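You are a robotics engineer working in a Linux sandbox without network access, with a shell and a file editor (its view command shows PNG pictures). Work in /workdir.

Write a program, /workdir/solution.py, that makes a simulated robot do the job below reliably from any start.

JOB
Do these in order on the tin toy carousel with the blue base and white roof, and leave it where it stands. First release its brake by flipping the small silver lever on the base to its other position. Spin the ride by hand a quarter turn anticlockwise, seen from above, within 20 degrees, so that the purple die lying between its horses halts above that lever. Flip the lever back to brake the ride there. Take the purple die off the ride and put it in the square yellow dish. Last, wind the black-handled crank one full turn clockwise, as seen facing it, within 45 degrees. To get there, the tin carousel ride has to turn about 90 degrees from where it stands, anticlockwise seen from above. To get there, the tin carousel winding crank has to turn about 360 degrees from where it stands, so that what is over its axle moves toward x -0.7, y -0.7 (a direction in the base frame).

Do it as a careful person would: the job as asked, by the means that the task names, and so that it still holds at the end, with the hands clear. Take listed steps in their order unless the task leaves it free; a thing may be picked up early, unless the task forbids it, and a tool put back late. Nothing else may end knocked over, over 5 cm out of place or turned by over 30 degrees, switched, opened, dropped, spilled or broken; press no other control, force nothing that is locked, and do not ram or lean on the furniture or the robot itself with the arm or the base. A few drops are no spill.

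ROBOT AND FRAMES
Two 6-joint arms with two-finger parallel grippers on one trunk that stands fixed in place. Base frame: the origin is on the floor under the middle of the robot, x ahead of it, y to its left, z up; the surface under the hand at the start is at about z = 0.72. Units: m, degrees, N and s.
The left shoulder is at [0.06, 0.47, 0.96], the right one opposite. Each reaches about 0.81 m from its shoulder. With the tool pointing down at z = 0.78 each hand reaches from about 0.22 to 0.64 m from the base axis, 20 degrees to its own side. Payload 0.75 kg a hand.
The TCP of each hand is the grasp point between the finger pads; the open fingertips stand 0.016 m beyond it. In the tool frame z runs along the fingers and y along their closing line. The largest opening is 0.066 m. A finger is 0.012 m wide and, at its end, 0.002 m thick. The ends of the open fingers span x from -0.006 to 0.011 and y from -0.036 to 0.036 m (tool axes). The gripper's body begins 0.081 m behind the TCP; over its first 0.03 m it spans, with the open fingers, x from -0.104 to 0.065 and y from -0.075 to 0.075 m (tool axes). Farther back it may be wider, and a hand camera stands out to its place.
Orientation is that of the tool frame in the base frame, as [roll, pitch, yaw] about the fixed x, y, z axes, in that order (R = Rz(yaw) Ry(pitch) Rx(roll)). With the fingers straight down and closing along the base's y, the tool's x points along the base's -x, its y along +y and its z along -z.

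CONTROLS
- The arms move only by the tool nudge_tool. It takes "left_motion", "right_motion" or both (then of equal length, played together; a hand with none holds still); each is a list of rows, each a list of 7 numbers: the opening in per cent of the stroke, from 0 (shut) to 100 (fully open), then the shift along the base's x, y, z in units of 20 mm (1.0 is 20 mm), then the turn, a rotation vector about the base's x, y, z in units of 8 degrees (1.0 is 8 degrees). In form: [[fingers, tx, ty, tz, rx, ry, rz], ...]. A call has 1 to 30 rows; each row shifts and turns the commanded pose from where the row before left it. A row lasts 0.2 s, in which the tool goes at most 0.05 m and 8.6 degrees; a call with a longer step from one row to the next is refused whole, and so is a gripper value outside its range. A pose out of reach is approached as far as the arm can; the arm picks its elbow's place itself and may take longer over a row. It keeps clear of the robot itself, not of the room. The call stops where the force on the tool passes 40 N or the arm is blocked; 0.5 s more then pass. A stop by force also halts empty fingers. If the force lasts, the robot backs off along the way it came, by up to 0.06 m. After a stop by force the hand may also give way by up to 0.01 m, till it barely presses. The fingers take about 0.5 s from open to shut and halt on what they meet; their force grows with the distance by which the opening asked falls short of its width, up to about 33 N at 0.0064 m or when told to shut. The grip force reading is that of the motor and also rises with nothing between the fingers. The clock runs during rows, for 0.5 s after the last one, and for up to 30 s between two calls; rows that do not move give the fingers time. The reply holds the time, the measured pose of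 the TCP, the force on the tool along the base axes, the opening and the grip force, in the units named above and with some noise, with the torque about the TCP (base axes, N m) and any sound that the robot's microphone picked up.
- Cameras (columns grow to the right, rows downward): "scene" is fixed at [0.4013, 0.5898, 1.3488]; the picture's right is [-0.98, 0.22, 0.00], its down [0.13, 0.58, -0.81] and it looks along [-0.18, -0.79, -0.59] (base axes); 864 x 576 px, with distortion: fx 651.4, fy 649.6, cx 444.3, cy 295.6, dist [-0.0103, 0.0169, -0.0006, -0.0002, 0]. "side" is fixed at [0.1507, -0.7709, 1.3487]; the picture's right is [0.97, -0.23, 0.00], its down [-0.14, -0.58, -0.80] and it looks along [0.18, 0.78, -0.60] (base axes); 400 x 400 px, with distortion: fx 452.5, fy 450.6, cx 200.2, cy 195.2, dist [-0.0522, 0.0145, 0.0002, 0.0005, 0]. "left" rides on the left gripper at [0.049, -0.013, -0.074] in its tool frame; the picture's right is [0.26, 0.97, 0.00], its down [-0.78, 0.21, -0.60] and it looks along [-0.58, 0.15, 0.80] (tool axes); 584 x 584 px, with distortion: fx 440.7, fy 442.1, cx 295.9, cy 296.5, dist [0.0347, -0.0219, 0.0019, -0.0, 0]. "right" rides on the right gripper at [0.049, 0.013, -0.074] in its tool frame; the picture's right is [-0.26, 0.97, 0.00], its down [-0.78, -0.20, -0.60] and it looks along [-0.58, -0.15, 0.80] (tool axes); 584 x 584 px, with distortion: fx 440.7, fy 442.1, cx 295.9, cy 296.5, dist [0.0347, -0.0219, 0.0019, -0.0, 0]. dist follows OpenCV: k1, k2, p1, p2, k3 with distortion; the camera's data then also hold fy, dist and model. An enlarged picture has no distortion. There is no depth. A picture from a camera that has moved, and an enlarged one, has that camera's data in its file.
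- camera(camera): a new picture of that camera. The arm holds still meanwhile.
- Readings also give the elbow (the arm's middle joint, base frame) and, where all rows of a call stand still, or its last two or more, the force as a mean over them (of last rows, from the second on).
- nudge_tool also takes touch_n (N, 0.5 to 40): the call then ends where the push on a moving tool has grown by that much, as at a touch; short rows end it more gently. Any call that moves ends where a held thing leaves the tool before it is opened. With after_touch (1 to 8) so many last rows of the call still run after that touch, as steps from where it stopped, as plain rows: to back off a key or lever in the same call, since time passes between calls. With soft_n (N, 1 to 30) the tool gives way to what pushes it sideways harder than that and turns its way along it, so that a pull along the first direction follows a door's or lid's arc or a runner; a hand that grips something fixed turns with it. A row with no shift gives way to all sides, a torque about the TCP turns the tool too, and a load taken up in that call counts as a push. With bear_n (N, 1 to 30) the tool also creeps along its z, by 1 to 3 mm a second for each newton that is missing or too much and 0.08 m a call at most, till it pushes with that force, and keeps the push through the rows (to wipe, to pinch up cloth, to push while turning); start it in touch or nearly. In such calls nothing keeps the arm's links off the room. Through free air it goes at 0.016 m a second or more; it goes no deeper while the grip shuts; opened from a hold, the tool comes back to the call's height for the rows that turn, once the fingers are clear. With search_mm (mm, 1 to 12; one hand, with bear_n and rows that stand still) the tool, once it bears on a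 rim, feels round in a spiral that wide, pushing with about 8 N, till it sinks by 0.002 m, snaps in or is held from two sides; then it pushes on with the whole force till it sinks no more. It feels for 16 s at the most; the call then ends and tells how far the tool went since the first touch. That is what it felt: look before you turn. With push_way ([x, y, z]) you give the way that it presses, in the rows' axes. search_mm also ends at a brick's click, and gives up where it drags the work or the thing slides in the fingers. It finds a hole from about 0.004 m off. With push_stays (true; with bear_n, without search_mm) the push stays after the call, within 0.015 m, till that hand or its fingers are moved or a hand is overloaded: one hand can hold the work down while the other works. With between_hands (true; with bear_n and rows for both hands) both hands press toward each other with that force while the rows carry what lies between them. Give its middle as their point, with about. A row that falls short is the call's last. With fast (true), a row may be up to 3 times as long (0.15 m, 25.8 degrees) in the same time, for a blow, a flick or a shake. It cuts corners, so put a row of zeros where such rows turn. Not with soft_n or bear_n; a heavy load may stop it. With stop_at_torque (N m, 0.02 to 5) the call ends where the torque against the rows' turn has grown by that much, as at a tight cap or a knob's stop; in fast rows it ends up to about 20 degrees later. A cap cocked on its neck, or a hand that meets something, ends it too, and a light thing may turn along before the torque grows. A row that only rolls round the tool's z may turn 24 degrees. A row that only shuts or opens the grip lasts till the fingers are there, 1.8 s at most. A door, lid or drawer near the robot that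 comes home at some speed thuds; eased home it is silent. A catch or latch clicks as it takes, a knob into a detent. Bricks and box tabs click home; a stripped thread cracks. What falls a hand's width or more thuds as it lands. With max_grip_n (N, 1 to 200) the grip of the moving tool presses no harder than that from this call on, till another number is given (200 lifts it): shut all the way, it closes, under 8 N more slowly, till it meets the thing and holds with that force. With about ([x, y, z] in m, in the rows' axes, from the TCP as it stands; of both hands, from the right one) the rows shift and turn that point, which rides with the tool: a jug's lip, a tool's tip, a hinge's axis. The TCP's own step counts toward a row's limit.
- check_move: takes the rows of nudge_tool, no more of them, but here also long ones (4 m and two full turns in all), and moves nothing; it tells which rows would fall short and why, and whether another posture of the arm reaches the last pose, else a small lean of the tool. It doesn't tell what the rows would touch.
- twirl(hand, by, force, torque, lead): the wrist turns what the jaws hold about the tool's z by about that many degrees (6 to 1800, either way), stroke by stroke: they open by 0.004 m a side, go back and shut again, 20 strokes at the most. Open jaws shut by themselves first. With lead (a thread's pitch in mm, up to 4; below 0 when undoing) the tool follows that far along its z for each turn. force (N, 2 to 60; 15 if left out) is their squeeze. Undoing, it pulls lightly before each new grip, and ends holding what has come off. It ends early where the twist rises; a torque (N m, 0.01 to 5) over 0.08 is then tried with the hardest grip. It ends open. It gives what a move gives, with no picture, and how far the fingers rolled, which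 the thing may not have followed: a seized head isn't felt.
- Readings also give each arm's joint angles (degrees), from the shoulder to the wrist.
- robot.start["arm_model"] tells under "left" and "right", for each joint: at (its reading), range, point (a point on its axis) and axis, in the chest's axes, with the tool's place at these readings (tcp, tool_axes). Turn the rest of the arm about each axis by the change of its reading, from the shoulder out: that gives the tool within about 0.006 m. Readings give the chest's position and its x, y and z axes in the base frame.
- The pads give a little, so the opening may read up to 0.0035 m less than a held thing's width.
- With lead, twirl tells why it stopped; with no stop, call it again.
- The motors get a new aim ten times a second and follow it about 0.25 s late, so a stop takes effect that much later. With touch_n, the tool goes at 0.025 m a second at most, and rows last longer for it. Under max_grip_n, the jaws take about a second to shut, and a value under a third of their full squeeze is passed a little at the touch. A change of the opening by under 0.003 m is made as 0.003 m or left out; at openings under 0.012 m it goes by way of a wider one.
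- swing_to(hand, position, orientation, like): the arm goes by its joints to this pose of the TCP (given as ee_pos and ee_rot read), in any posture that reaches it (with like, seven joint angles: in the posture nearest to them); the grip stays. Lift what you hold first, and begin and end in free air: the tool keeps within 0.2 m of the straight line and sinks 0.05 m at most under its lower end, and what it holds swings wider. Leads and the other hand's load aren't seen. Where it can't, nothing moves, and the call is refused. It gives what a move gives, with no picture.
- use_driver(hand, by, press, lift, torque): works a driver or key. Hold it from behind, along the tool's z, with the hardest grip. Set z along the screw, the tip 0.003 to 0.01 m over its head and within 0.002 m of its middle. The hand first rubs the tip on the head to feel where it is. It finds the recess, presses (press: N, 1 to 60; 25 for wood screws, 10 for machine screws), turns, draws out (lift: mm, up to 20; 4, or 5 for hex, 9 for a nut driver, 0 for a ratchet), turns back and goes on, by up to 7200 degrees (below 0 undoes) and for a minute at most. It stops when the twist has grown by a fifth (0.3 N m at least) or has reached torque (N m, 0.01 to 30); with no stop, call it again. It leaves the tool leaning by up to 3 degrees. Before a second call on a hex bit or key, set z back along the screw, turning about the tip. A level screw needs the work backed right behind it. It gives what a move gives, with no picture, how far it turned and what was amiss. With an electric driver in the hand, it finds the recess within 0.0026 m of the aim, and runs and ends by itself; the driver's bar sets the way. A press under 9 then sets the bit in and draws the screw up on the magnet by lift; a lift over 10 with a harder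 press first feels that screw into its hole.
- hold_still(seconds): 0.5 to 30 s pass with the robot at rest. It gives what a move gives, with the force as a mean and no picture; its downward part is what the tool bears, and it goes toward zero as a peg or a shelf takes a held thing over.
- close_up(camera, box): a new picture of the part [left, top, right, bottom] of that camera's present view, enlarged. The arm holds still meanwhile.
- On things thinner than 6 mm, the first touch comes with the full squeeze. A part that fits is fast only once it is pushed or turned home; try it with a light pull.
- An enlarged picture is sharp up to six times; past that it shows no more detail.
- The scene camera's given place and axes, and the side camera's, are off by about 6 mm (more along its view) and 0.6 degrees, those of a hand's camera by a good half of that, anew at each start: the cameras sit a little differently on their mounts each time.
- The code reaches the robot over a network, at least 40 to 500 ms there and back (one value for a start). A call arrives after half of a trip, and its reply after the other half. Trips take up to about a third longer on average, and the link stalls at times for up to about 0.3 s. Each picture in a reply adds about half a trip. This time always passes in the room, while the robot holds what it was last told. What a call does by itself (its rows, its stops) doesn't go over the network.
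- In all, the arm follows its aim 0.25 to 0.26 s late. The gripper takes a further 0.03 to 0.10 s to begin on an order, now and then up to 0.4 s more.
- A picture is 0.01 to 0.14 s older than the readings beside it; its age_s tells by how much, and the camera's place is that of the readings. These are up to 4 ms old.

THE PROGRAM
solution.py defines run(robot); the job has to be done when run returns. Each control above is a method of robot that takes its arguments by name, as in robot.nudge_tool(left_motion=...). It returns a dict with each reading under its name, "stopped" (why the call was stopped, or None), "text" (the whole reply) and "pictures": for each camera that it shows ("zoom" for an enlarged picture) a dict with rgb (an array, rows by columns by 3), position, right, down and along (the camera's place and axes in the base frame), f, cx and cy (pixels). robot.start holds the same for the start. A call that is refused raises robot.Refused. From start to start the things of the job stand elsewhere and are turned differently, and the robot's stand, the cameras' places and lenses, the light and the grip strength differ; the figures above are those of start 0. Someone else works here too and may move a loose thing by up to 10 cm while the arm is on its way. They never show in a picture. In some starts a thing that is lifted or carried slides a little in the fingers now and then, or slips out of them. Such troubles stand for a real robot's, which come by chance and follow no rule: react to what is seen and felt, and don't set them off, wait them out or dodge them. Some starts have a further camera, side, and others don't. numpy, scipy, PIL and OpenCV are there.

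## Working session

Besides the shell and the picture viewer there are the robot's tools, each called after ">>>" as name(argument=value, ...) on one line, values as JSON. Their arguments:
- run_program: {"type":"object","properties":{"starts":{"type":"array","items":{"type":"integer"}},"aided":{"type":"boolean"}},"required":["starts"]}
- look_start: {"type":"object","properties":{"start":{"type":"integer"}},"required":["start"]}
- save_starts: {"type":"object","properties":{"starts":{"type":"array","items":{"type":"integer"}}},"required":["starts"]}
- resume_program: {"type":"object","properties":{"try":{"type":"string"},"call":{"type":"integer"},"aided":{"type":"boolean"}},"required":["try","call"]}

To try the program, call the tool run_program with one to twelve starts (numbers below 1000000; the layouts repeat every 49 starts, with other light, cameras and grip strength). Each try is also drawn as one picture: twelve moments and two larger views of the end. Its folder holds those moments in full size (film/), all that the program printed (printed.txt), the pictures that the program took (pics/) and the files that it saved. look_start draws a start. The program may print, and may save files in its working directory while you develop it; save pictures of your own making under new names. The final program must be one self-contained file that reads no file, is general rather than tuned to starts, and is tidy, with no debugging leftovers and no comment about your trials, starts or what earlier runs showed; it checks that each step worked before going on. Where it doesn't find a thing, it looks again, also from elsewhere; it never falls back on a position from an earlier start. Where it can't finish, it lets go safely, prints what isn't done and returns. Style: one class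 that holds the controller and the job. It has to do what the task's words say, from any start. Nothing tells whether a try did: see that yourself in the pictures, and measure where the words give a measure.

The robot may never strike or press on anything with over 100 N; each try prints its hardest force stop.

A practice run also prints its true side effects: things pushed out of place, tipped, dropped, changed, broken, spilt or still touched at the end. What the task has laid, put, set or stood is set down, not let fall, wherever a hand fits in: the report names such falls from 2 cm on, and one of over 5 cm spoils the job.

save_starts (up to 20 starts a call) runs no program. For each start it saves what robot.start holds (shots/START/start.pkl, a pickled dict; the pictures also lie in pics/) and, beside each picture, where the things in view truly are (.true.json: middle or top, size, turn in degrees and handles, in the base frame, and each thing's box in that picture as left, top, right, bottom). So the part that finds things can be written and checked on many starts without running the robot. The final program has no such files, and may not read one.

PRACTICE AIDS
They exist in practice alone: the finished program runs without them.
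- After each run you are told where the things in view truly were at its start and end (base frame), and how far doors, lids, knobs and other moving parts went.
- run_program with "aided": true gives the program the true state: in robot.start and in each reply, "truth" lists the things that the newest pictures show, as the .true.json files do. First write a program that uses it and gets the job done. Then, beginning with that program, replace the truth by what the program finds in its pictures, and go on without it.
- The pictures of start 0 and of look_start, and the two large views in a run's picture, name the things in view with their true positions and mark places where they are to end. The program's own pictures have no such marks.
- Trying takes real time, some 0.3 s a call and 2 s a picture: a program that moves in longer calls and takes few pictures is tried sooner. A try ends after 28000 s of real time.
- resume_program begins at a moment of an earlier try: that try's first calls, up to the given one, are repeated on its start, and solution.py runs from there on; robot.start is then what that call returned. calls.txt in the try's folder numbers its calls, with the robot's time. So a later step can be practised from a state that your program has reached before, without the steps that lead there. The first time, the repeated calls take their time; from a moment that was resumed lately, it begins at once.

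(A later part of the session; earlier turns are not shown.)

```bash
cd /workdir; ls; ls src dev; wc -l src/*.py; cat src/mk.sh src/mkfinal.sh
```

```text
__pycache__
bak
dev
pics
runs
shots
solution.py
src
start0
dev:
a.txt
b.txt
core.py
e1.py
e2.py
e3.py
err.pkl
fitted.pkl
kin.py
lg.py
lib.py
m1.png
m2.png
m3.png
mont.py
o.png
o1.png
o2.png
summ.py
t1.py
t10.py
t10b.py
t11.py
t11.txt
t12.py
t13.py
t14.py
t15.py
t16.py
t17.py
t18.py
t19.py
t2.py
t20.py
t21.py
t22.py
t23.py
t24.py
t25.py
t26.py
t27.py
t28.py
t29.py
t3.py
t30.py
t31.py
t32.py
t33.py
t34.py
t35.py
t36.py
t37.py
t38.py
t39.py
t4.py
t40.py
t41.py
t42.py
t43.py
t44.py
t45.py
t46.py
t47.py
t48.py
t49.py
t5.py
t50.py
t6.py
t7.py
t8.py
t9.py
tr.sh
vis0.py
vlog.py
vv.py
xcore.py
xj.py

src:
a_geometry.py
b_vision.py
c_kin.py
d_ctrl.py
e0.py
e1.py
e10.py
e11.py
e12.py
e13.py
e2.py
e20.py
e4.py
e5.py
e6.py
e7.py
e8.py
e9.py
f_job.py
mk.sh
mkfinal.sh
old
x_debug.py
   153 src/a_geometry.py
   203 src/b_vision.py
   159 src/c_kin.py
   495 src/d_ctrl.py
     1 src/e0.py
     2 src/e1.py
    24 src/e10.py
    45 src/e11.py
    33 src/e12.py
    24 src/e13.py
     3 src/e2.py
    27 src/e20.py
    22 src/e4.py
    17 src/e5.py
    21 src/e6.py
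    26 src/e7.py
    12 src/e8.py
    33 src/e9.py
   501 src/f_job.py
   103 src/x_debug.py
  1904 total
#!/bin/bash
cd /workdir/src; cat a_geometry.py b_vision.py c_kin.py d_ctrl.py f_job.py x_debug.py $1 > ../solution.py; python -m py_compile ../solution.py
#!/bin/bash
cd /workdir/src; (cat a_geometry.py b_vision.py c_kin.py d_ctrl.py f_job.py | grep -v '# DEV$'; printf '\n\ndef run(robot):\n    CarouselJob(robot).run()\n') > ../solution.py; python -m py_compile ../solution.py; awk 'length>120{print FILENAME": "FNR": "length}' ../solution.py; wc -l ../solution.py
```

```bash
cd /workdir/src; cat a_geometry.py b_vision.py
```

```text
"""Works a tin toy carousel: brake off, quarter turn, brake on, die into the dish, one turn of the crank.

Outline models of the things are fitted to the pictures. Each fit of a hand's picture also refines that
arm's joint offsets, so that the moves are planned for where the fingers truly are.
Lengths are in metres; joint angles are in radians, all other angles in degrees.
"""
from itertools import islice
from types import SimpleNamespace

import cv2
import numpy as np
from scipy.ndimage import map_coordinates
from scipy.optimize import least_squares
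from scipy.spatial import ConvexHull, cKDTree
from scipy.spatial.transform import Rotation

HANDS = ("left", "right")
JOINTS = [0, 1, 3, 4, 5, 6]
STROKE, PAD_X, TIP_Z = 0.066, 0.003, 0.016
LINK_R, ROBOT_STAND = 0.04, ((-1, -1, 0), (0.185, 1, 0.83))
X, Y, Z = np.eye(3)

# The carousel in its own frame: origin on the table under its axis, lever toward -x.
TABLE_Z = 0.72
FAR_SIDE = (0.2, -2, 0), (2, 2, 0.3)  # the arms keep out of the room behind it
DRUM_R, RIM_R, DECK_R, ROOF_R, COLUMN_R = 0.1239, 0.1278, 0.1143, 0.1256, 0.014
RIM_Z, DECK_Z, ROOF_Z, APEX_Z = 0.1062, 0.1138, 0.2362, 0.3104
HORSE_R, HORSE_AZIMUTHS, HORSE_COLOURS = 0.08, (45, 135, 225, 315), ((135, "yellow"), (225, "white"))
LEVER_PIVOT, LEVER_SWING = np.array([-0.126, 0, 0.0505]), 25
CRANK_AZIMUTH, CRANK_Z, CRANK_THROW = 135, 0.055, 0.036
HANDLE_R, HANDLE_SPAN = 0.0107, (0.148, 0.192)
DIE_SIDE = 0.018
DISH_SIDE, DISH_HEIGHT, DISH_FLOOR = 0.12, 0.025, 0.003


# ---------------------------------------------------------------- geometry

def frame(position=(0, 0, 0), axes=np.eye(3)):
    pose = np.eye(4)
    pose[:3, :3], pose[:3, 3] = axes, position
    return pose


def turn(axis, degrees):
    return frame(axes=Rotation.from_rotvec(np.radians(degrees) * axis).as_matrix())


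def apply(pose, points):
    return np.asarray(points) @ pose[:3, :3].T + pose[:3, 3]


def inverse(pose):
    return frame(-pose[:3, :3].T @ pose[:3, 3], pose[:3, :3].T)


def displaced(pose, step):
    """The pose shifted by step[:3] and turned about its own origin by the rotation vector step[3:6]."""
    return frame(pose[:3, 3] + step[:3], Rotation.from_rotvec(step[3:6]).as_matrix() @ pose[:3, :3])


def step_between(start, end):
    return np.r_[end[:3, 3] - start[:3, 3], Rotation.from_matrix(end[:3, :3] @ start[:3, :3].T).as_rotvec()]


def polar(radius, azimuth, z=0.0):
    return np.array([radius * np.cos(np.radians(azimuth)), radius * np.sin(np.radians(azimuth)), z])


def azimuth_of(point):
    return np.degrees(np.arctan2(point[1], point[0]))


def wrapped(degrees, period=360):
    return (degrees + period / 2) % period - period / 2


def tool_pose(position, heading, pitch, roll=0):
    """Fingers toward the heading and pitched down; the hand's camera is on top at roll 0, below at 180."""
    return frame(position) @ turn(Z, heading) @ turn(Y, 90 + pitch) @ turn(Z, 180 + roll)


def pad_pose(point, heading, pitch, roll, depth):
    """The tool pose that has the point midway between the pads, that far behind the fingertips."""
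    return tool_pose(point, heading, pitch, roll) @ frame((-PAD_X, 0, depth - TIP_Z))


def pad_point(pose, depth):
    return apply(pose, (PAD_X, 0, TIP_Z - depth))


def grid(*axes):
    return np.stack(np.meshgrid(*axes, indexing="ij"), -1).reshape(-1, len(axes))


def box(low, high):
    return grid(*zip(low, high))


def rounded_box(low, high, chamfer):
    return np.concatenate([box(low + cut, high - cut) for cut in chamfer * (1 - np.eye(3))])


def prism(radius, bottom, top, sides, top_radius=None):
    return np.array([polar(r, 360 * (k + 0.5) / sides, z) for k in range(sides)
                     for r, z in ((radius, bottom), (top_radius or radius, top))])


def placed(pose, solids):
    return [(colour, apply(pose, corners)) for colour, corners in solids]


# ---------------------------------------------------------------- shapes: lists of (colour, convex corners)

BASE = [("blue", prism(DRUM_R, 0, 0.099, 48)), ("yellow", prism(RIM_R, 0.1008, RIM_Z, 48)),
        ("red", prism(DECK_R, 0.108, DECK_Z, 48)), (None, prism(COLUMN_R, DECK_Z, ROOF_Z, 12))]
RIDE = [("red", prism(ROOF_R, ROOF_Z, 0.2518, 12)), ("white", prism(0.1203, 0.2518, APEX_Z, 12, 0.011))]
HORSE = [("not red", prism(0.0193, DECK_Z, 0.1205, 16)), (None, box((-0.008, -0.03, 0.122), (0.008, 0.022, 0.185)))]
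RIDE += [part for azimuth in HORSE_AZIMUTHS for part in placed(turn(Z, azimuth) @ frame(HORSE_R * X), HORSE)]
LEVER = [("not blue", rounded_box((-0.0287, -0.0057, -0.003), (0.001, 0.0057, 0.003), 0.0012))]
SCREEN = [(None, np.r_[prism(0.14, 0, 0.26, 16), [(0, 0, 0.33)]])]
CRANK = [("brown", apply(frame(-CRANK_THROW * Z) @ turn(Y, 90), prism(HANDLE_R, *HANDLE_SPAN, 16))),
         (None, box((0.143, -0.005, -CRANK_THROW), (0.152, 0.005, 0.005))),
         (None, apply(turn(Y, 90), prism(0.007, DRUM_R, 0.148, 8)))]
DIE_CORNERS = rounded_box([-0.49 * DIE_SIDE] * 3, [0.49 * DIE_SIDE] * 3, 0.0013)
DISH_CORNERS = box((-DISH_SIDE / 2, -DISH_SIDE / 2, 0), (DISH_SIDE / 2, DISH_SIDE / 2, DISH_HEIGHT))
DIE=[("purple",DIE_CORNERS)]; DISH=[("yellow",DISH_CORNERS)]  # DEV


def lever_frame(angle):
    """The lever points along -x of this frame; it is raised at positive angles."""
    return frame(LEVER_PIVOT) @ turn(Y, angle)


def crank_frame(angle):
    """The axle points out along x of this frame; the handle hangs at 0 and the angle counts clockwise."""
    return turn(Z, CRANK_AZIMUTH) @ frame(CRANK_Z * Z) @ turn(X, -angle)


def carousel(lever, ride, crank):
    return BASE + placed(turn(Z, ride), RIDE) + placed(lever_frame(lever), LEVER) + placed(crank_frame(crank), CRANK)


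def unlit(solids):
    """The solids as things that only hide others."""
    return [(None, corners) for _, corners in solids]


def fingers(width, margin=0.0):
    tip = grid((-0.001 - margin, 0.0086 + margin), (-0.0002 - margin, 0.0018 + margin), [0.016 + margin])
    root = grid((-0.022 - 2 * margin, 0.022 + 4 * margin), (0.0054 - margin, 0.0274 + margin), [-0.047])
    return [("dark", (np.r_[tip, root] + width / 2 * Y) * [1, side, 1]) for side in (1, -1)]


# ---------------------------------------------------------------- pictures

def make_view(picture):
    """A picture without distortion, with one map for each colour that an outline can have."""
    focal, centre = np.array([picture["f"], picture.get("fy", picture["f"])]), np.array([picture["cx"], picture["cy"]])
    matrix = np.r_[np.c_[np.diag(focal), centre], [Z]]
    rgb = np.ascontiguousarray(picture["rgb"])
    if "dist" in picture:
        lookup = cv2.initUndistortRectifyMap(matrix, np.array(picture["dist"], float), None, matrix,
                                             rgb.shape[1::-1], cv2.CV_32FC1)
        rgb = cv2.remap(rgb, *lookup, cv2.INTER_LINEAR, borderMode=cv2.BORDER_REPLICATE)
    smooth = cv2.GaussianBlur(rgb.astype(np.float32), (0, 0), 0.8)
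    r, g, b = cv2.split(smooth)
    top, low = smooth.max(2) + 15, smooth.min(2)

    def ramp(value, start, end):
        return np.clip((value - start) / (end - start), 0, 1)

    maps = {"red": ramp((r - np.maximum(g, b)) / top, 0.15, 0.5),
            "yellow": ramp((np.minimum(r, g) - b) / top, 0.15, 0.5),
            "blue": ramp(np.minimum(b - r, 2.5 * (b - g)) / top, 0.1, 0.45),
            "purple": ramp(np.minimum(1.8 * (r - g), b - g) / top, 0.03, 0.25),
            "brown": ramp((r - g) / top, -0.12, 0.1),
            "white": ramp(2 * low - top, 0, 120),
            "dark": np.clip(1.6 - np.log(top / 35) - 2.5 * (top - 15 - low) / top, 0, 1.5)}
    maps.update({f"not {colour}": 1 - maps[colour] for colour in ("red", "yellow", "blue")})
    axes = Rotation.from_matrix(np.c_[picture["right"], picture["down"], picture["along"]]).as_matrix()
    pose = frame(picture["position"], axes)
    return SimpleNamespace(maps=maps, given_pose=pose, pose=pose, covers=[],
                           rgb=rgb,  # DEV
                           focal=focal, centre=centre, size=np.array(rgb.shape[1::-1]))


def project(view, points):
    """Pixels of points in the camera's frame."""
    return points[..., :2] / np.maximum(points[..., 2:], 1e-4) * view.focal + view.centre


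def sample(image, pixels):
    return map_coordinates(image, [pixels[..., 1], pixels[..., 0]], order=1, mode="nearest")


def hidden(points, hulls):
    """Which points in the camera's frame lie behind one of the hulls."""
    result = np.zeros(len(points), bool)
    end = 1 - 0.003 / np.linalg.norm(points, axis=1)
    for hull in hulls:
        slope = points @ hull.equations[:, :3].T
        crossing = -hull.equations[:, 3] / np.where(slope == 0, 1e-12, slope)
        result |= np.where(slope < 0, crossing, 0).max(1) < np.minimum(np.where(slope > 0, crossing, 1).min(1), end)
    return result


def outlines(view, solids, spacing=7):
    """Visible outline points of each coloured solid (camera frame), some pixels apart, with outward normals."""
    hulls = [ConvexHull(corners) for _, corners in solids + view.covers]
    for index, (colour, corners) in enumerate(solids):
        if colour is None:
            continue
        hull = hulls[index]
        front = hull.equations[:, 3] > 0
        face, side = np.nonzero(front[:, None] & ~front[hull.neighbors])
        first, second = hull.simplices[face, (side + 1) % 3], hull.simplices[face, (side + 2) % 3]
        length = np.linalg.norm(project(view, corners[first]) - project(view, corners[second]), axis=1)
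        counts = np.clip(np.round(length / spacing), 1, 30).astype(int)
        share = np.concatenate([[]] + [(np.arange(n) + 0.5) / n for n in counts])
        mix = np.zeros((len(share), len(corners)))
        first, second = np.repeat(first, counts), np.repeat(second, counts)
        mix[np.arange(len(share)), first], mix[np.arange(len(share)), second] = 1 - share, share
        points = mix @ corners
        pixels = project(view, points)
        seen = (points[:, 2] > 0.02) & (pixels > 5).all(1) & (pixels < view.size - 6).all(1)
        seen &= ~hidden(points, hulls[:index] + hulls[index + 1:])
        if seen.any():
            planes = np.cross(corners[first[seen]], corners[second[seen]])
            normals = planes[:, :2] * -np.sign(planes @ corners.mean(0))[:, None]
            yield SimpleNamespace(index=index, colour=colour, mix=mix[seen], points=points[seen], pixels=pixels[seen],
                                  normals=normals / np.linalg.norm(normals, axis=1, keepdims=True))


def find_edges(view, solids, reach):
    """The outlines, each point with the pixel where its colour ends, looked for within reach pixels."""
    edges = list(outlines(view, solids))
    steps = np.arange(-reach - 4.0, reach + 5)
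    for edge in edges:
        profile = sample(view.maps[edge.colour], edge.pixels[:, None] + steps[:, None] * edge.normals[:, None])
        windows = np.lib.stride_tricks.sliding_window_view(profile, 9, axis=1)
        contrast = windows[..., :4].mean(2) - windows[..., 5:].mean(2)
        best = np.argmax(contrast * (1 - 0.3 * np.abs(steps[4:-4]) / reach), 1)
        rows = np.arange(len(best))
        window = windows[rows, best]
        inner, outer = window[:, :2].mean(1, keepdims=True), window[:, -2:].mean(1, keepdims=True)
        shift = steps[4:-4][best] - 4.5 + np.clip((window - outer) / np.maximum(inner - outer, 1e-3), 0, 1).sum(1)
        edge.pixels, edge.found = edge.pixels + shift[:, None] * edge.normals, contrast[rows, best] > 0.35
    return edges


def fit(view, build, guess, prior, covariance, reaches):
    """Fits the values of build(values), a list of solids in the camera's frame, to the picture's edges."""
    def misses(values):
        solids = build(values)
        return np.concatenate([[]] + [((project(view, e.mix @ solids[e.index][1]) - e.pixels) * e.normals).sum(1)
                                      for e in edges])

    values, belief = np.array(guess, float), np.linalg.inv(covariance)
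    for reach in reaches:
        edges = find_edges(view, build(values), reach)
        found = np.concatenate([[]] + [edge.found for edge in edges])
        depths = np.concatenate([[]] + [edge.points[:, 2] for edge in edges])
        slack = np.maximum(1, 0.6 + 0.0004 * view.focal[0] / depths)
        scale = np.maximum(slack, reach / 5)
        miss = misses(values)
        slopes = np.array([(misses(values + step) - miss) / 1e-5 for step in 1e-5 * np.eye(len(values))]).T
        for _ in range(5):
            weights = found / (9 * (scale ** 2 + miss ** 2))
            information = slopes.T @ (slopes * weights[:, None])
            values -= np.linalg.solve(information + belief, slopes.T @ (weights * miss) + belief @ (values - prior))
            miss = misses(values)
    hits = found * (np.abs(miss) < 2 * slack)
    return SimpleNamespace(values=values, information=information, points=len(hits), hits=hits.sum(),
                           match=hits.sum() / max(1, len(hits)))


def shift_scores(view, solids, shifts, gap, spacing=14):
    """How well the outlines meet their colours' edges, to gap pixels, for each shift (camera frame)."""
    total, count, blurred = np.zeros(len(shifts)), 0, {}
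    for edge in outlines(view, solids, spacing):
        if edge.colour not in blurred:
            blurred[edge.colour] = cv2.GaussianBlur(view.maps[edge.colour], (0, 0), gap / 2)
        pixels = project(view, edge.points + shifts[:, None])
        inner, outer = (sample(blurred[edge.colour], pixels + side * gap * edge.normals) for side in (-1, 1))
        total += (inner - outer).clip(-0.3, 0.8).sum(1)
        count += len(edge.points)
    return total / max(count, 8)


def scan(view, build, values, gap=3):
    """The outline's score for each of the values; build(value) gives solids in the frame of the view's pose."""
    return np.array([shift_scores(view, placed(inverse(view.pose), build(value)), np.zeros((1, 3)), gap, 5)[0]
                     for value in values])


def in_sight(view, points, solids=()):
    """Which of the points the picture shows, in front of the solids."""
    points = apply(inverse(view.pose), points)
    hulls = [ConvexHull(corners) for _, corners in placed(inverse(view.pose), solids) + view.covers]
    pixels = project(view, points)
    return (points[:, 2] > 0.02) & (pixels > 3).all(1) & (pixels < view.size - 4).all(1) & ~hidden(points, hulls)


def colour_at(view, colour, points, solids=()):
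    """How much of the colour those of the points have that are in sight."""
    return sample(view.maps[colour], project(view, apply(inverse(view.pose), points[in_sight(view, points, solids)])))


def patches(view, colour, gap, screens):
    """The convex outlines of the largest patches of a colour, bridging gaps and leaving out the screens."""
    mask = cv2.medianBlur(np.uint8(view.maps[colour] > 0.5), 3)
    for _, corners in placed(inverse(view.pose), screens):
        if corners[:, 2].min() > 0.02:
            cv2.fillConvexPoly(mask, cv2.convexHull(np.int32(project(view, corners))), 0)
    mask = cv2.morphologyEx(mask, cv2.MORPH_CLOSE, np.ones((gap // 2 * 2 + 1,) * 2, np.uint8))
    found = [cv2.convexHull(line) for line in cv2.findContours(mask, cv2.RETR_LIST, cv2.CHAIN_APPROX_SIMPLE)[0]]
    return sorted(found, key=cv2.contourArea, reverse=True)[:30]


def spot(view, colour, corners, height, allowed, screens=(), least_share=0.25):
    """The pose of a square thing that lies flat at that height and at an allowed place, or None.

    How far a patch of its colour extends in each direction is compared with how far its corners would.
    """
    ways = np.array([polar(1, azimuth)[:2] for azimuth in range(0, 360, 10)])
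    gap = int(np.clip(0.002 * view.focal[0] / (view.pose[2, 3] - height), 3, 15))

    def pose(values):
        return frame((*values[:2], height)) @ turn(Z, 1000 * values[2])

    def image(values):
        return project(view, apply(inverse(view.pose) @ pose(values), corners))

    def misses(values, seen=True):
        return ((image(values) @ ways.T).max(0) - extent) / tolerance * seen

    best, best_score = None, 0.0
    for patch in patches(view, colour, gap, screens):
        ray = view.pose[:3, :3] @ np.r_[(patch[:, 0].mean(0) - view.centre) / view.focal, 1]
        depth = (height + corners[:, 2].mean() - view.pose[2, 3]) / min(ray[2], -1e-3)
        guess = np.r_[(view.pose[:3, 3] + depth * ray)[:2], 0]
        area = cv2.contourArea(cv2.convexHull(np.float32(image(guess))))
        if depth < 0.03 or not allowed(pose(guess)[:3, 3]) or not least_share < cv2.contourArea(patch) / area < 1.5:
            continue
        extent, tolerance = (patch[:, 0] @ ways.T).max(0) + 0.8, 0.7 + 0.025 * np.sqrt(area)
        for yaw in (0, 0.022, 0.045, 0.067):
            values, seen = guess + (0, 0, yaw), True
            for _ in range(2):
                values = least_squares(misses, values, loss="cauchy", x_scale=0.01, args=(seen,), max_nfev=25).x
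                seen = in_sight(view, apply(pose(values), corners), screens)[(image(values) @ ways.T).argmax(0)]
            miss = misses(values)
            score = np.sum(seen / (1 + miss ** 2)) / (0.5 * len(ways) + 0.5 * seen.sum())
            if miss.min() > -3 and score > max(best_score, 0.35):
                best, best_score = pose(values), score
    view.score = best_score  # DEV
    return best
```

```bash
cd /workdir/src; cat c_kin.py d_ctrl.py
```

```text
# ---------------------------------------------------------------- kinematics

def make_arm(start, hand):
    model = start["arm_model"][hand]
    chest = frame(start["chest position"], Rotation.from_matrix(np.array(start["chest axes"]).T).as_matrix())
    axes = np.array(model["axis"])[JOINTS] @ chest[:3, :3].T
    axes /= np.linalg.norm(axes, axis=1, keepdims=True)
    tool = chest @ frame(model["tcp"], Rotation.from_matrix(np.array(model["tool_axes"]).T).as_matrix())
    return SimpleNamespace(hand=hand, zero=np.radians(model["at"])[JOINTS], limits=np.radians(model["range"])[JOINTS],
                           points=apply(chest, np.array(model["point"])[JOINTS]), axes=axes, tool=tool,
                           cross=np.array([np.cross(np.eye(3), axis) for axis in axes]))


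def chain(arm, joints):
    """The tool's pose, and a point on each joint's axis and that axis."""
    angles = (joints - arm.zero)[:, None, None]
    turns = np.eye(3) + np.sin(angles) * arm.cross + (1 - np.cos(angles)) * (arm.cross @ arm.cross)
    rotation, shift, points, axes = np.eye(3), np.zeros(3), [], []
    for point, axis, joint_turn in zip(arm.points, arm.axes, turns):
        points.append(rotation @ point + shift)
        axes.append(rotation @ axis)
        rotation = rotation @ joint_turn
        shift = points[-1] - rotation @ point
    return frame(shift, rotation) @ arm.tool, np.array(points), np.array(axes)


def forward(arm, joints):
    return chain(arm, joints)[0]


def solve(arm, pose, seed):
    """The joints near the seed that give the pose, or None."""
    joints, weights = np.array(seed, float), np.repeat([1, 0.2], 3)
    for _ in range(40):
        tool, points, axes = chain(arm, joints)
        error = step_between(tool, pose) * weights
        if np.linalg.norm(error) < 2e-5:
            inside = (joints > arm.limits[:, 0] + 0.02).all() and (joints < arm.limits[:, 1] - 0.02).all()
            return joints if inside else None
        slopes = np.c_[np.cross(axes, tool[:3, 3] - points), axes].T * weights[:, None]
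        step = slopes.T @ np.linalg.solve(slopes @ slopes.T + 1e-6 * np.eye(6), error)
        joints += step * min(1, 0.3 / np.abs(step).max())
    return None


def straight(start, end, spacing=0.01):
    """Poses along the straight line from start (left out) to end."""
    step = step_between(start, end)
    count = int(max(np.linalg.norm(step[:3]), 0.2 * np.linalg.norm(step[3:])) / spacing) + 1
    return [displaced(start, step * k / count) for k in range(1, count + 1)]


def around(start, end, berth, haste):
    """Poses from start (left out) to end that keep the berth from the z axis and, with haste, sink early."""
    poses = straight(start, end, 0.015)
    for pose, share in zip(poses, np.linspace(0, 1, len(poses) + 1)[1:]):
        radius = np.hypot(*pose[:2, 3])
        least = min(berth, np.hypot(*start[:2, 3]) + 0.3 * share, np.hypot(*end[:2, 3]) + 0.3 * (1 - share))
        pose[:2, 3] *= max(1, least / radius)
        pose[2, 3] = end[2, 3] + (start[2, 3] - end[2, 3]) * (1 - share) ** haste
    return poses


def track(arm, poses, joints):
    """Joints that follow the poses from the given ones on without a jump, or None."""
    path = [joints]
    for pose in poses:
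        path.append(solve(arm, pose, path[-1]))
        if path[-1] is None or np.abs(path[-1] - path[-2]).max() > 0.35:
            return None
    return path[1:]


def postures(arm, pose):
    """The sets of joints, elbow up, that give the pose: one for each way of bending the wrist."""
    wrist = apply(pose @ inverse(arm.tool), arm.points[4])
    joints = np.array([np.radians(azimuth_of(wrist - arm.points[1])) * arm.axes[0, 2], 0.3, 1.7, 0, 0, 0])
    for _ in range(8):
        _, points, axes = chain(arm, joints)
        slopes = np.cross(axes[:3], points[4] - points[:3]).T
        joints[:3] += np.linalg.lstsq(slopes, wrist - points[4], rcond=None)[0].clip(-0.5, 0.5)
    if np.linalg.norm(wrist - points[4]) > 0.002:
        return []
    bend = np.arccos(np.clip(forward(arm, joints)[:3, 2] @ pose[:3, 2], -1, 1))
    found = []
    for way in (1, -1):
        seed = np.r_[joints[:3], 0, way * bend, 0]
        for joint, tool_axis in ((3, 2), (5, 0)):
            tool, _, axes = chain(arm, seed)
            seed[joint] = signed_angle(tool[:3, tool_axis], pose[:3, tool_axis], axes[joint])
        found.append(solve(arm, pose, seed))
    return [joints for joints in found if joints is not None]


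def signed_angle(first, second, axis):
    return np.arctan2(np.cross(first, second) @ axis, first @ second - (first @ axis) * (second @ axis))


# ---------------------------------------------------------------- clearance

def shell(low, high, spacing=0.012):
    """Points on the faces of a box."""
    points = grid(*[np.linspace(a, b, int((b - a) / spacing) + 2) for a, b in zip(low, high)])
    return points[(np.isclose(points, low) | np.isclose(points, high)).any(1)]


HAND_BODY = np.r_[shell((-0.025, -0.075, -0.105), (0.025, 0.075, -0.078)),
                  shell((-0.104, -0.025, -0.125), (-0.025, 0.025, -0.085)),
                  shell((0.025, -0.03, -0.1), (0.066, 0.03, -0.07)),
                  shell((-0.04, -0.035, -0.2), (0.03, 0.035, -0.105), 0.02)]


def finger_points(width):
    """Points on the edges of both fingers."""
    back = np.linspace(0, 0.094, 20)
    xs = [np.interp(back, (0, 0.063), ends) for ends in np.linspace((-0.004, -0.028), (0.01, 0.028), 5)]
    ys = [width / 2 + np.interp(back, (0, 0.063), ends) for ends in ((0, 0), (0.002, 0.0274))]
    return np.concatenate([np.c_[x, side * y, 0.016 - back] for x in xs for y in ys for side in (1, -1)])


def link_points(arm, joints):
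    """Points along the middle of the arm from above the elbow to the wrist."""
    points = chain(arm, joints)[1]
    return np.r_[np.linspace(points[1], points[2], 4)[2:], np.linspace(points[2], points[4], 12)]


def box_distance(points, low, high):
    beyond = np.maximum(np.array(low) - points, points - np.array(high))
    return np.linalg.norm(beyond.clip(0), axis=-1) + beyond.max(-1).clip(None, 0)


def body_distance(points):
    """Distances from the drum, the column and the roof; points in the carousel's frame."""
    section = np.c_[np.hypot(points[:, 0], points[:, 1]), points[:, 2]]
    cone = np.maximum((section - (ROOF_R, 0.2518)) @ (0.46, 0.89), box_distance(section, (-1, ROOF_Z), (ROOF_R, 0.32)))
    return np.min([box_distance(section, (-1, -1), (DRUM_R, RIM_Z)), box_distance(section, (-1, 0.1), (RIM_R, RIM_Z)),
                   box_distance(section, (-1, 0), (DECK_R, DECK_Z)), box_distance(section, (-1, 0), (COLUMN_R, ROOF_Z)),
                   cone], 0)


def shape_distance(points, pose, shape):
    """Distances from the boxes around the solids of a shape at that pose."""
    local = apply(inverse(pose), points)
    return np.min([box_distance(local, corners.min(0), corners.max(0)) for _, corners in shape], 0)


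def horse_distance(points, ride):
    """Distances from the horses' stands, poles, legs, bodies and heads; points in the carousel's frame."""
    parts = []
    for azimuth in HORSE_AZIMUTHS:
        local = apply(inverse(turn(Z, ride + azimuth) @ frame(HORSE_R * X)), points)
        section = np.c_[np.hypot(local[:, 0], local[:, 1]), local[:, 2]]
        parts += [box_distance(section, (-1, 0), (0.021, 0.12)), box_distance(section, (-1, 0), (0.002, ROOF_Z)),
                  box_distance(local, (-0.005, -0.014, 0), (0.005, 0.014, 0.15)) - 0.004,
                  box_distance(local, (0, -0.0165, 0.151), (0, 0.0165, 0.157)) - 0.009,
                  box_distance(local, (-0.007, -0.039, 0.168), (0.007, -0.008, 0.193))]
    return np.min(parts, 0)


class Unfinished(Exception):
    """A try at a step has failed."""


class CarouselJob:
    """The controller of both arms and the job. Poses are in the carousel's frame unless said otherwise."""

    PARK = np.radians([10, -25, 105, 0, 100, 10])
    LEADS = np.radians([[-0.1, -1.8, -0.9, -0.2, -0.1, -0.2], [0.1, 0.0, 0.0, 0.2, 0.1, 0.2]])
    LEARNING = np.array([0.3, 0.9, 0.7, 0.15, 0.25, 0.15])
    STIFFNESS = np.array([150, 150, 150, 90, 90, 90])
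    YAW, RIDE, CRANK = 3, 4, 5

    def __init__(self, robot):
        self.robot = robot
        self.arms = {hand: make_arm(robot.start, hand) for hand in HANDS}
        self.left, self.right = self.arms.values()
        self.fixed_cameras = [name for name in ("scene", "side") if name in robot.start["pictures"]]
        self.read(robot.start)
        # The estimate: the carousel's x, y, z and yaw, the angles of its ride and its crank,
        # then for each arm six joint offsets and the seat of its camera.
        self.state = np.zeros(30)
        arm_spread = np.r_[np.radians([1.2, 1, 1, 3, 2, 3.5]), [0.004] * 3, [0.006] * 3]
        self.covariance = np.diag(np.r_[0, 0, 0.003, 0, 3, 3, arm_spread, arm_spread] ** 2)
        self.lever, self.die, self.dish, self.table = -LEVER_SWING, None, None, None
        self.braked, self.ride_goal, self.crank_goal, self.crank_push = None, None, None, 0.0
        self.located, self.setbacks, self.random = False, 0, np.random.default_rng(0)
        for index, arm in enumerate(self.arms.values()):
            arm.offsets, arm.seat = slice(6 + 12 * index, 12 + 12 * index), slice(12 + 12 * index, 18 + 12 * index)
            arm.home, arm.command, arm.opening, arm.leads = arm.joints, arm.joints, arm.width, self.LEADS.copy()
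            arm.other, arm.way_out, arm.parked, arm.calibrated = self.arms[HANDS[1 - index]], [], False, False
            arm.view = make_view(robot.start["pictures"][arm.hand])
            self.seat_camera(arm)

    @property
    def ride(self):
        return self.state[self.RIDE]

    @property
    def crank(self):
        return self.state[self.CRANK]

    def toy(self, state=None):
        """The carousel's frame in the base frame."""
        x, y, z, yaw = (self.state if state is None else state)[:4]
        return frame((x, y, TABLE_Z + z)) @ turn(Z, yaw)

    def solids(self):
        return carousel(self.lever, self.ride, self.crank)

    def doubt(self, shift=0.0, yaw=0.0, ride=0.0, crank=0.0):
        """Widens the estimate's spread, after something may have moved."""
        self.covariance[:6, :6] += np.diag(np.array([shift, shift, 0, yaw, ride, crank]) ** 2)

    # ------------------------------------------------------------ moving

    def read(self, reply):
        self.reply = reply
        for hand, arm in self.arms.items():
            arm.joints = np.radians(reply[f"{hand}_joint angles"])[JOINTS]
            axes = Rotation.from_euler("xyz", reply[f"{hand}_ee_rot"], degrees=True).as_matrix()
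            self.refine_joints(arm, frame(reply[f"{hand}_ee_pos"], axes), 0.005)
            arm.width = reply[f"{hand}_gripper_width"]

    @staticmethod
    def refine_joints(arm, reading, limit):
        """The tool's pose is read more finely than the joints are."""
        arm.reading, finer = reading, solve(arm, reading, arm.joints)
        if finer is not None and np.abs(finer - arm.joints).max() < limit:
            arm.joints = finer

    def true_joints(self, arm):
        return arm.joints + self.state[arm.offsets]

    def tool(self, arm):
        """Where the tool truly is."""
        return inverse(self.toy()) @ forward(arm, self.true_joints(arm))

    def send(self, arm, commands, pause=2, **options):
        """Plays a list of motor commands, split into rows that the robot takes. Tells whether all of them ran."""
        rows = []
        for command in commands:
            start, poses = arm.command, [forward(arm, arm.command)]
            size = step_between(poses[0], forward(arm, command))
            count = int(max(np.linalg.norm(size[:3]) / 0.04, np.linalg.norm(size[3:]) / 0.13)) + 1
            poses += [forward(arm, start + (command - start) * k / count) for k in range(1, count + 1)]
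            rows += [step_between(a, b) / np.repeat([0.02, np.radians(8)], 3) for a, b in zip(poses, poses[1:])]
            arm.command = command
        percent = float(np.clip(100 * arm.opening / STROKE, 0, 100))
        rows = [[percent, *row.tolist()] for row in rows + [np.zeros(6)] * pause]
        for first in range(0, len(rows), 30):
            self.read(self.robot.nudge_tool(**{f"{arm.hand}_motion": rows[first:first + 30]}, **options))
            if self.reply["stopped"]:
                arm.command, arm.other.command = arm.joints, arm.other.joints
                return False
        return True

    def grip(self, arm, opening, force=200):
        arm.opening = opening
        self.send(arm, [], pause=5, max_grip_n=force)

    def follow(self, arm, poses, pushes=None):
        """Goes through the poses, pushing with the given forces. Tells whether it got through.

        Each motor is led by as much as friction and weight hold it back; free moves refine these leads.
        """
        path = track(arm, [self.toy() @ pose for pose in poses], self.true_joints(arm))
        if path is None:
            raise Unfinished(f"the {arm.hand} arm can't reach")
        commands, here, lead, way = [], arm.joints, np.clip(arm.command - arm.joints, *arm.leads), np.zeros(6)
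        for index, joints in enumerate(path):
            step = joints - self.state[arm.offsets] - here
            moving = np.abs(step) > 0.001
            here, way = here + moving * step, np.where(moving, np.sign(step), way)
            lead = np.where(moving, np.where(way > 0, arm.leads[1], arm.leads[0]), lead)
            commands.append(here + lead)
            if pushes is not None:
                tool, points, axes = chain(arm, joints)
                commands[-1] += np.cross(axes, tool[:3, 3] - points) @ self.toy()[:3, :3] @ pushes[index] / self.STIFFNESS
        done = self.send(arm, commands)
        if done and pushes is None:
            change = self.LEARNING * np.clip(here - arm.joints, -0.03, 0.03)
            arm.leads += change * np.array([way < 0, way > 0]) + 0.4 * change * np.array([way > 0, way < 0])
            arm.leads = np.sort(np.clip(arm.leads, self.LEADS - 0.03, self.LEADS + 0.03), axis=0)
        return done

    def glide(self, arm, pose, tolerance=0.002, spacing=0.01, corrections=3, shortfall=0.004):
        """Moves the tool along a straight line and corrects what is left of the way."""
        for poses in [straight(self.tool(arm), pose, spacing)] + [[pose]] * corrections:
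            if not self.follow(arm, poses):
                raise Unfinished(f"the {arm.hand} hand was stopped")
            error = step_between(self.tool(arm), pose)
            distance = np.linalg.norm(error[:3])
            if distance < tolerance and np.linalg.norm(error[3:]) < 0.01 + 5 * tolerance:
                return
        if distance > tolerance + shortfall:
            raise Unfinished(f"the {arm.hand} hand is held back")

    def swing(self, arm, joints, longest=1.2):
        """Goes by the joints to true joint positions; in shorter swings where the robot refuses a long one."""
< truncated lines 300-380 >
...l((arm.limits[:, 0] < stop).all() and (stop < arm.limits[:, 1]).all() for stop in stops)
            wanted = np.interp(attempt, (30, 300), (0.04, 0.015))
            if inside and all(clear(first, second, wanted) for first, second in zip([start] + stops, stops)):
                for stop in stops:
                    self.swing(arm, stop)
                return
        raise Unfinished(f"there is no clear way for the {arm.hand} arm")

    def choose(self, arm, plans):
        """The best of some plans that the arm can carry out, with the joints at its first pose, or None.

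        A plan has a list of tool poses and a merit, in metres of clearance. Stretched or straight joints
        and long swings count against it; after setbacks chance has a say, so that other plans get tried.
        """
        best, distances = None, self.surroundings(arm)
        for plan in plans:
            plan.merit += self.random.normal(0, 0.0004 * self.setbacks)
        for plan in sorted(plans, key=lambda plan: -plan.merit):
            if best and plan.merit < best.score + 0.002:
                break
            poses = [self.toy() @ pose for ends in zip(plan.poses, plan.poses[1:]) for pose in straight(*ends, 0.025)]
            for joints in postures(arm, self.toy() @ plan.poses[0]):
                path = track(arm, poses, joints)
                if path is None:
                    continue
                path = np.array([joints] + path)
                slack = np.min([path - arm.limits[:, 0], arm.limits[:, 1] - path])
                score = plan.merit - (0.04 * max(0, 0.45 - np.abs(path[:, 4]).min()) + 0.04 * max(0, 0.25 - slack)
                                      + 0.02 * max(0, 0.9 - path[:, 2].min())
                                      + 0.0004 * np.abs(joints - self.true_joints(arm)).sum())
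                if ((not best or score > best.score)
                        and min(self.link_room(arm, distances, joints) for joints in path[::2]) > 0.01):
                    best = SimpleNamespace(**vars(plan), score=score, joints=joints)
        return best

    def can_follow(self, arm, poses):
        """Tells whether the arm can go through the poses from where it is, with room to spare."""
        path, distances = track(arm, [self.toy() @ pose for pose in poses], self.true_joints(arm)), self.surroundings(arm)
        if path is None or np.min([path - arm.limits[:, 0], arm.limits[:, 1] - path]) < 0.1:
            return False
        wanted = np.minimum(0.015, np.array(self.hand_room(distances, [self.tool(arm)], arm.width)) - 0.003)
        return (np.abs(path)[:, [2, 4]].min() > 0.35 and (self.hand_room(distances, poses, arm.width) > wanted).all()
                and min(self.link_room(arm, distances, joints) for joints in path[::2]) > 0.01)

    def begin(self, arm, plan):
        """Takes the hand to a plan's first pose."""
        if plan is None:
            raise Unfinished(f"the {arm.hand} hand finds no way to its work")
        if plan.opening != arm.opening:
            self.grip(arm, plan.opening)
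        self.travel(arm, plan.joints)

    def back_out(self, arm):
        """Leaves a tight place by the way that was noted on going in."""
        while arm.way_out:
            try:
                self.follow(arm, straight(self.tool(arm), arm.way_out.pop(0), 0.012))
            except Unfinished:
                continue

    def park(self, arm):
        self.back_out(arm)
        if not arm.parked:
            (self.travel if self.located else self.swing)(arm, self.PARK)
            arm.parked = True

    def face(self, arm, target, distance, azimuths, elevations, marks=None):
        """Brings the hand's camera to look at a point, with the marks in sight if it can. Tells whether it got there."""
        aim = frame(arm.mount[:3, 3], Rotation.align_vectors([arm.mount[:3, :3] @ (0, -0.22, 1)], [Z])[0].as_matrix())
        marks, distances, plans = [target] if marks is None else marks, self.surroundings(arm), []
        for azimuth, elevation, roll in grid(azimuths, elevations, range(0, 360, 45)):
            pose = tool_pose(target, azimuth + 180, elevation, roll) @ frame(-distance * Z) @ inverse(aim)
            room = min(self.hand_room(distances, [pose], arm.opening))
            view = SimpleNamespace(pose=pose @ arm.mount, covers=self.covers(arm, 0.006), focal=1.25 * arm.view.focal,
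                                   centre=arm.view.centre, size=arm.view.size)
            if room > 0.025:
                merit = (0.2 * min(room, 0.05) + 0.1 * in_sight(view, marks).mean()
                         + self.random.normal(0, 0.003 * self.setbacks))
                plans.append(SimpleNamespace(poses=[pose], merit=merit))
        plan = self.choose(arm, plans)
        if plan:
            self.travel(arm, plan.joints)
        return plan is not None

    # ------------------------------------------------------------ seeing

    def mount(self, arm, state):
        return displaced(arm.mount, state[arm.seat])

    def covers(self, arm, margin):
        """The fingers in the frame of the hand's camera."""
        return placed(inverse(self.mount(arm, self.state)), fingers(arm.width, margin))

    def camera_pose(self, arm, state):
        return inverse(self.toy(state)) @ forward(arm, arm.joints + state[arm.offsets]) @ self.mount(arm, state)

    def seat_camera(self, arm):
        """Finds from the fingers' outlines where the camera sits on the hand."""
        arm.mount = inverse(arm.reading) @ arm.view.pose

        def build(seat):
            return placed(inverse(frame(seat) @ arm.mount), fingers(arm.width))

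        span = np.linspace(-0.009, 0.009, 13)
        seats = grid(span, span, span[::2])
        guess = seats[np.argmax(shift_scores(arm.view, build(np.zeros(3)), -seats @ arm.mount[:3, :3], 5))]
        result = fit(arm.view, build, guess, np.zeros(3), 0.004 ** 2 * np.eye(3), (12, 8, 5))
        if result.match > 0.4:
            index = np.arange(3) + arm.seat.start
            self.state[index] = result.values
            self.covariance[index, index] = 0.0007 ** 2

    def take_view(self, camera):
        view = make_view(self.robot.camera(camera=camera)["pictures"][camera])
        if camera in self.arms:
            arm = self.arms[camera]
            self.refine_joints(arm, view.pose @ inverse(arm.mount), 0.02)
            view.pose, view.covers = self.camera_pose(arm, self.state), self.covers(arm, 0.002)
        else:
            view.pose = inverse(self.toy()) @ view.pose
        view.camera = camera
        return view

    def close_up(self, view, point, radius):
        """An enlarged picture of what lies around a point in the view that was taken last."""
        point = apply(inverse(view.pose), point)
        half = np.clip(radius * view.focal[0] / point[2], view.size[0] / 12, view.size[1] / 3)
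        middle = np.clip(project(view, point), half, view.size - 1 - half)
        reply = self.robot.close_up(camera=view.camera, box=np.r_[middle - half, middle + half].astype(int).tolist())
        zoom = make_view(reply["pictures"]["zoom"])
        zoom.pose = view.pose @ inverse(view.given_pose) @ zoom.given_pose
        zoom.covers = placed(inverse(zoom.pose) @ view.pose, view.covers)
        return zoom

    def sight(self, arm, state):
        """The camera's pose, and how that pose and the angles of ride and crank change with the estimate."""
        pose = self.camera_pose(arm, state)
        slopes = np.array([step_between(pose, self.camera_pose(arm, state + step)) / 1e-5
                           for step in 1e-5 * np.eye(len(state))]).T
        return pose, np.r_[slopes, np.eye(len(state))[[self.RIDE, self.CRANK]]]

    def look(self, arm, strict=True):
        """Fits the carousel to a new picture of the hand's camera and refines the estimate with it."""
        view = self.take_view(arm.hand)
        self.doubt(0.0005, 0.15, 0.1, 0.1)
        self.covariance[arm.offsets, arm.offsets] += 0.002 ** 2 * np.eye(6)
        noise = np.diag(np.repeat([0.0004, 0.0015, 0.7], [3, 3, 2]) ** 2)
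        pose, slopes = self.sight(arm, self.state)
        spread = 2 * slopes @ self.covariance @ slopes.T + 9 * noise

        def build(values):
            solids = carousel(self.lever, self.ride + values[6], self.crank + values[7])
            return placed(inverse(displaced(pose, values)), solids)

        span = np.linspace(-1, 1, 13) * min(0.045, 2 * np.sqrt(np.diag(spread)[:3].max()))
        shifts = grid(span, span, span[::2])
        shift = shifts[np.argmax(shift_scores(view, build(np.zeros(8)), shifts, 6))]
        result = fit(view, build, np.r_[-pose[:3, :3] @ shift, np.zeros(5)], np.zeros(8), spread, (30, 20, 12, 8, 5))
        view.result = result  # DEV
        if result.points < 30 or (result.match < 0.42 and not strict):
            return view
        if result.match < 0.42:
            self.located = False
            raise Unfinished("the carousel isn't where it was")
        seen = displaced(pose, result.values)
        error = np.linalg.inv(result.information + np.diag([1.0] * 6 + [1e-4] * 2)) + noise
        state = self.state
        for _ in range(3):
            pose, slopes = self.sight(arm, state)
            gain = self.covariance @ slopes.T @ np.linalg.inv(slopes @ self.covariance @ slopes.T + error)
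            miss = np.r_[step_between(pose, seen), result.values[6:]]
            miss[:6] += slopes[:6] @ (state - self.state)
            state = self.state + gain @ miss
        self.state, self.covariance = state, self.covariance - gain @ slopes @ self.covariance
        view.pose = self.camera_pose(arm, state)
        return view

    def search(self, view):
        """Looks for the carousel all over a picture and takes its place from there. Tells whether it is found."""
        to_camera = inverse(self.toy() @ view.pose)
        span = np.linspace(-0.1, 0.1, 21)
        shifts, fits = grid(span, span, [0], [0]), []

        def build(values):
            return placed(to_camera @ self.toy(values), self.solids())

        def refit(guess, reaches):
            return fit(view, build, guess, guess, np.diag(np.array([0.03, 0.03, 0.005, 3]) ** 2), reaches)

        for middle in grid((0.42, 0.62), (-0.2, 0, 0.2), [0], [self.state[self.YAW]]):
            scores = shift_scores(view, build(middle), shifts[:, :3] @ to_camera[:3, :3].T, 6)
            fits.append((scores.max(), middle + shifts[np.argmax(scores)]))
        best = max((refit(guess, (16, 10, 6)) for _, guess in sorted(fits, key=lambda pair: -pair[0])[:3]),
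                   key=lambda result: result.hits * result.match)
        turns = np.arange(-40, 41, 4)
        scores = scan(view, lambda yaw: placed(view.pose, build(best.values + (0, 0, 0, yaw))), turns)
        best = refit(best.values + (0, 0, 0, turns[np.argmax(scores - 0.0005 * np.abs(turns))]), (6, 4))
        view.result = best  # DEV
        if best.match < 0.5 or best.hits < 60:
            return False
        self.state[[0, 1, self.YAW]] = best.values[[0, 1, 3]]
        self.doubt(0.012, 3)
        return True

    def locate(self):
        """Finds the carousel with a fixed camera, or else with a hand's camera from high above."""
        for arm in self.arms.values():
            self.park(arm)
        for camera in self.fixed_cameras + list(HANDS):
            if camera in self.arms:
                self.swing(self.arms[camera], self.arms[camera].home)
            found = self.search(self.take_view(camera))
            if camera in self.arms:
                self.park(self.arms[camera])
            if found:
                self.located, self.left.calibrated, self.right.calibrated = True, False, False
                return
        raise Unfinished("the carousel isn't to be seen")

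    def survey(self, arm):
        """Looks at the whole carousel from the front. The left hand reads off its crank, the right its lever."""
        self.back_out(arm)
        if not self.located:
            self.locate()
        self.park(arm.other)
        if not self.holds_die(arm) and arm.opening < STROKE:
            self.grip(arm, STROKE)
        marks = [polar(0.155, 180, 0.03), polar(0.155, 180, 0.07), polar(0.195, CRANK_AZIMUTH, 0.01)] * 3
        marks += [polar(0.1, azimuth, z) for azimuth in (120, 180, 240) for z in (0.11, 0.17)] + [polar(0.12, 180, 0.25)]
        azimuths = (150, 165, 180) if arm is self.left else (175, 190, 205)
        if not self.face(arm, polar(0.08, 165, 0.09), 0.34, azimuths, (20, 30), marks):
            raise Unfinished(f"the {arm.hand} hand gets no view of the carousel")
        view = self.look(arm)
        self.read_ride(view)
        (self.read_crank if arm is self.left else self.read_lever)(view)
        arm.calibrated = True
        return self.look(arm)

    def read_lever(self, view):
        """Seen from above, only the lowered lever hides the blue of the base at the place of the lowered end."""
        end = grid(np.linspace(-0.025, -0.017, 5), (-0.002, 0, 0.002), [0])
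        samples = [colour_at(view, "not blue", apply(lever_frame(angle), end)) for angle in (-LEVER_SWING, LEVER_SWING)]
        lowered, raised = (shares.sum() / len(end) for shares in samples)
        view.lever_scores = lowered, raised  # DEV
        if len(samples[0]) < len(end) or not (lowered > 0.8 or lowered < 0.6 < raised):
            raise Unfinished("the lever isn't to be seen")
        self.lever = -LEVER_SWING if lowered > 0.8 else LEVER_SWING

    def read_crank(self, view):
        angles = self.crank + np.arange(-180, 180, 6)
        scores = scan(view, lambda angle: placed(crank_frame(angle), CRANK) + unlit(BASE), angles)
        view.crank_scores = scores  # DEV
        if scores.max() < 0.3:
            raise Unfinished("the crank isn't to be seen")
        self.reset_angle(self.CRANK, angles[np.argmax(scores)], 9)

    def read_ride(self, view):
        """The outlines tell the ride's angle up to quarter turns; the horses' colours tell the rest."""
        angles = self.ride + np.arange(-45, 45, 3)
        scores = scan(view, lambda angle: placed(turn(Z, angle), RIDE) + unlit(BASE), angles)
        view.ride_scores = scores  # DEV
        angles = angles[np.argmax(scores)] + np.array([0, 90, -90, 180])
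        flank, votes = grid([HORSE_R], np.linspace(-0.012, 0.012, 5), (0.152, 0.158)), np.array([4.0, 0, 0, 0])
        for index, angle in enumerate(angles):
            for azimuth, colour in HORSE_COLOURS:
                if abs(wrapped(angle + azimuth - azimuth_of(view.pose[:3, 3]))) < 85:
                    votes[index] += (colour_at(view, colour, apply(turn(Z, angle + azimuth), flank)) - 0.3).sum()
        view.quarter_scores = votes  # DEV
        self.reset_angle(self.RIDE, angles[np.argmax(votes)], 4.5)

    def reset_angle(self, index, angle, slack):
        if abs(angle - self.state[index]) > slack:
            self.state[index] = angle
            self.covariance[index, index] += (1.5 * slack) ** 2
```

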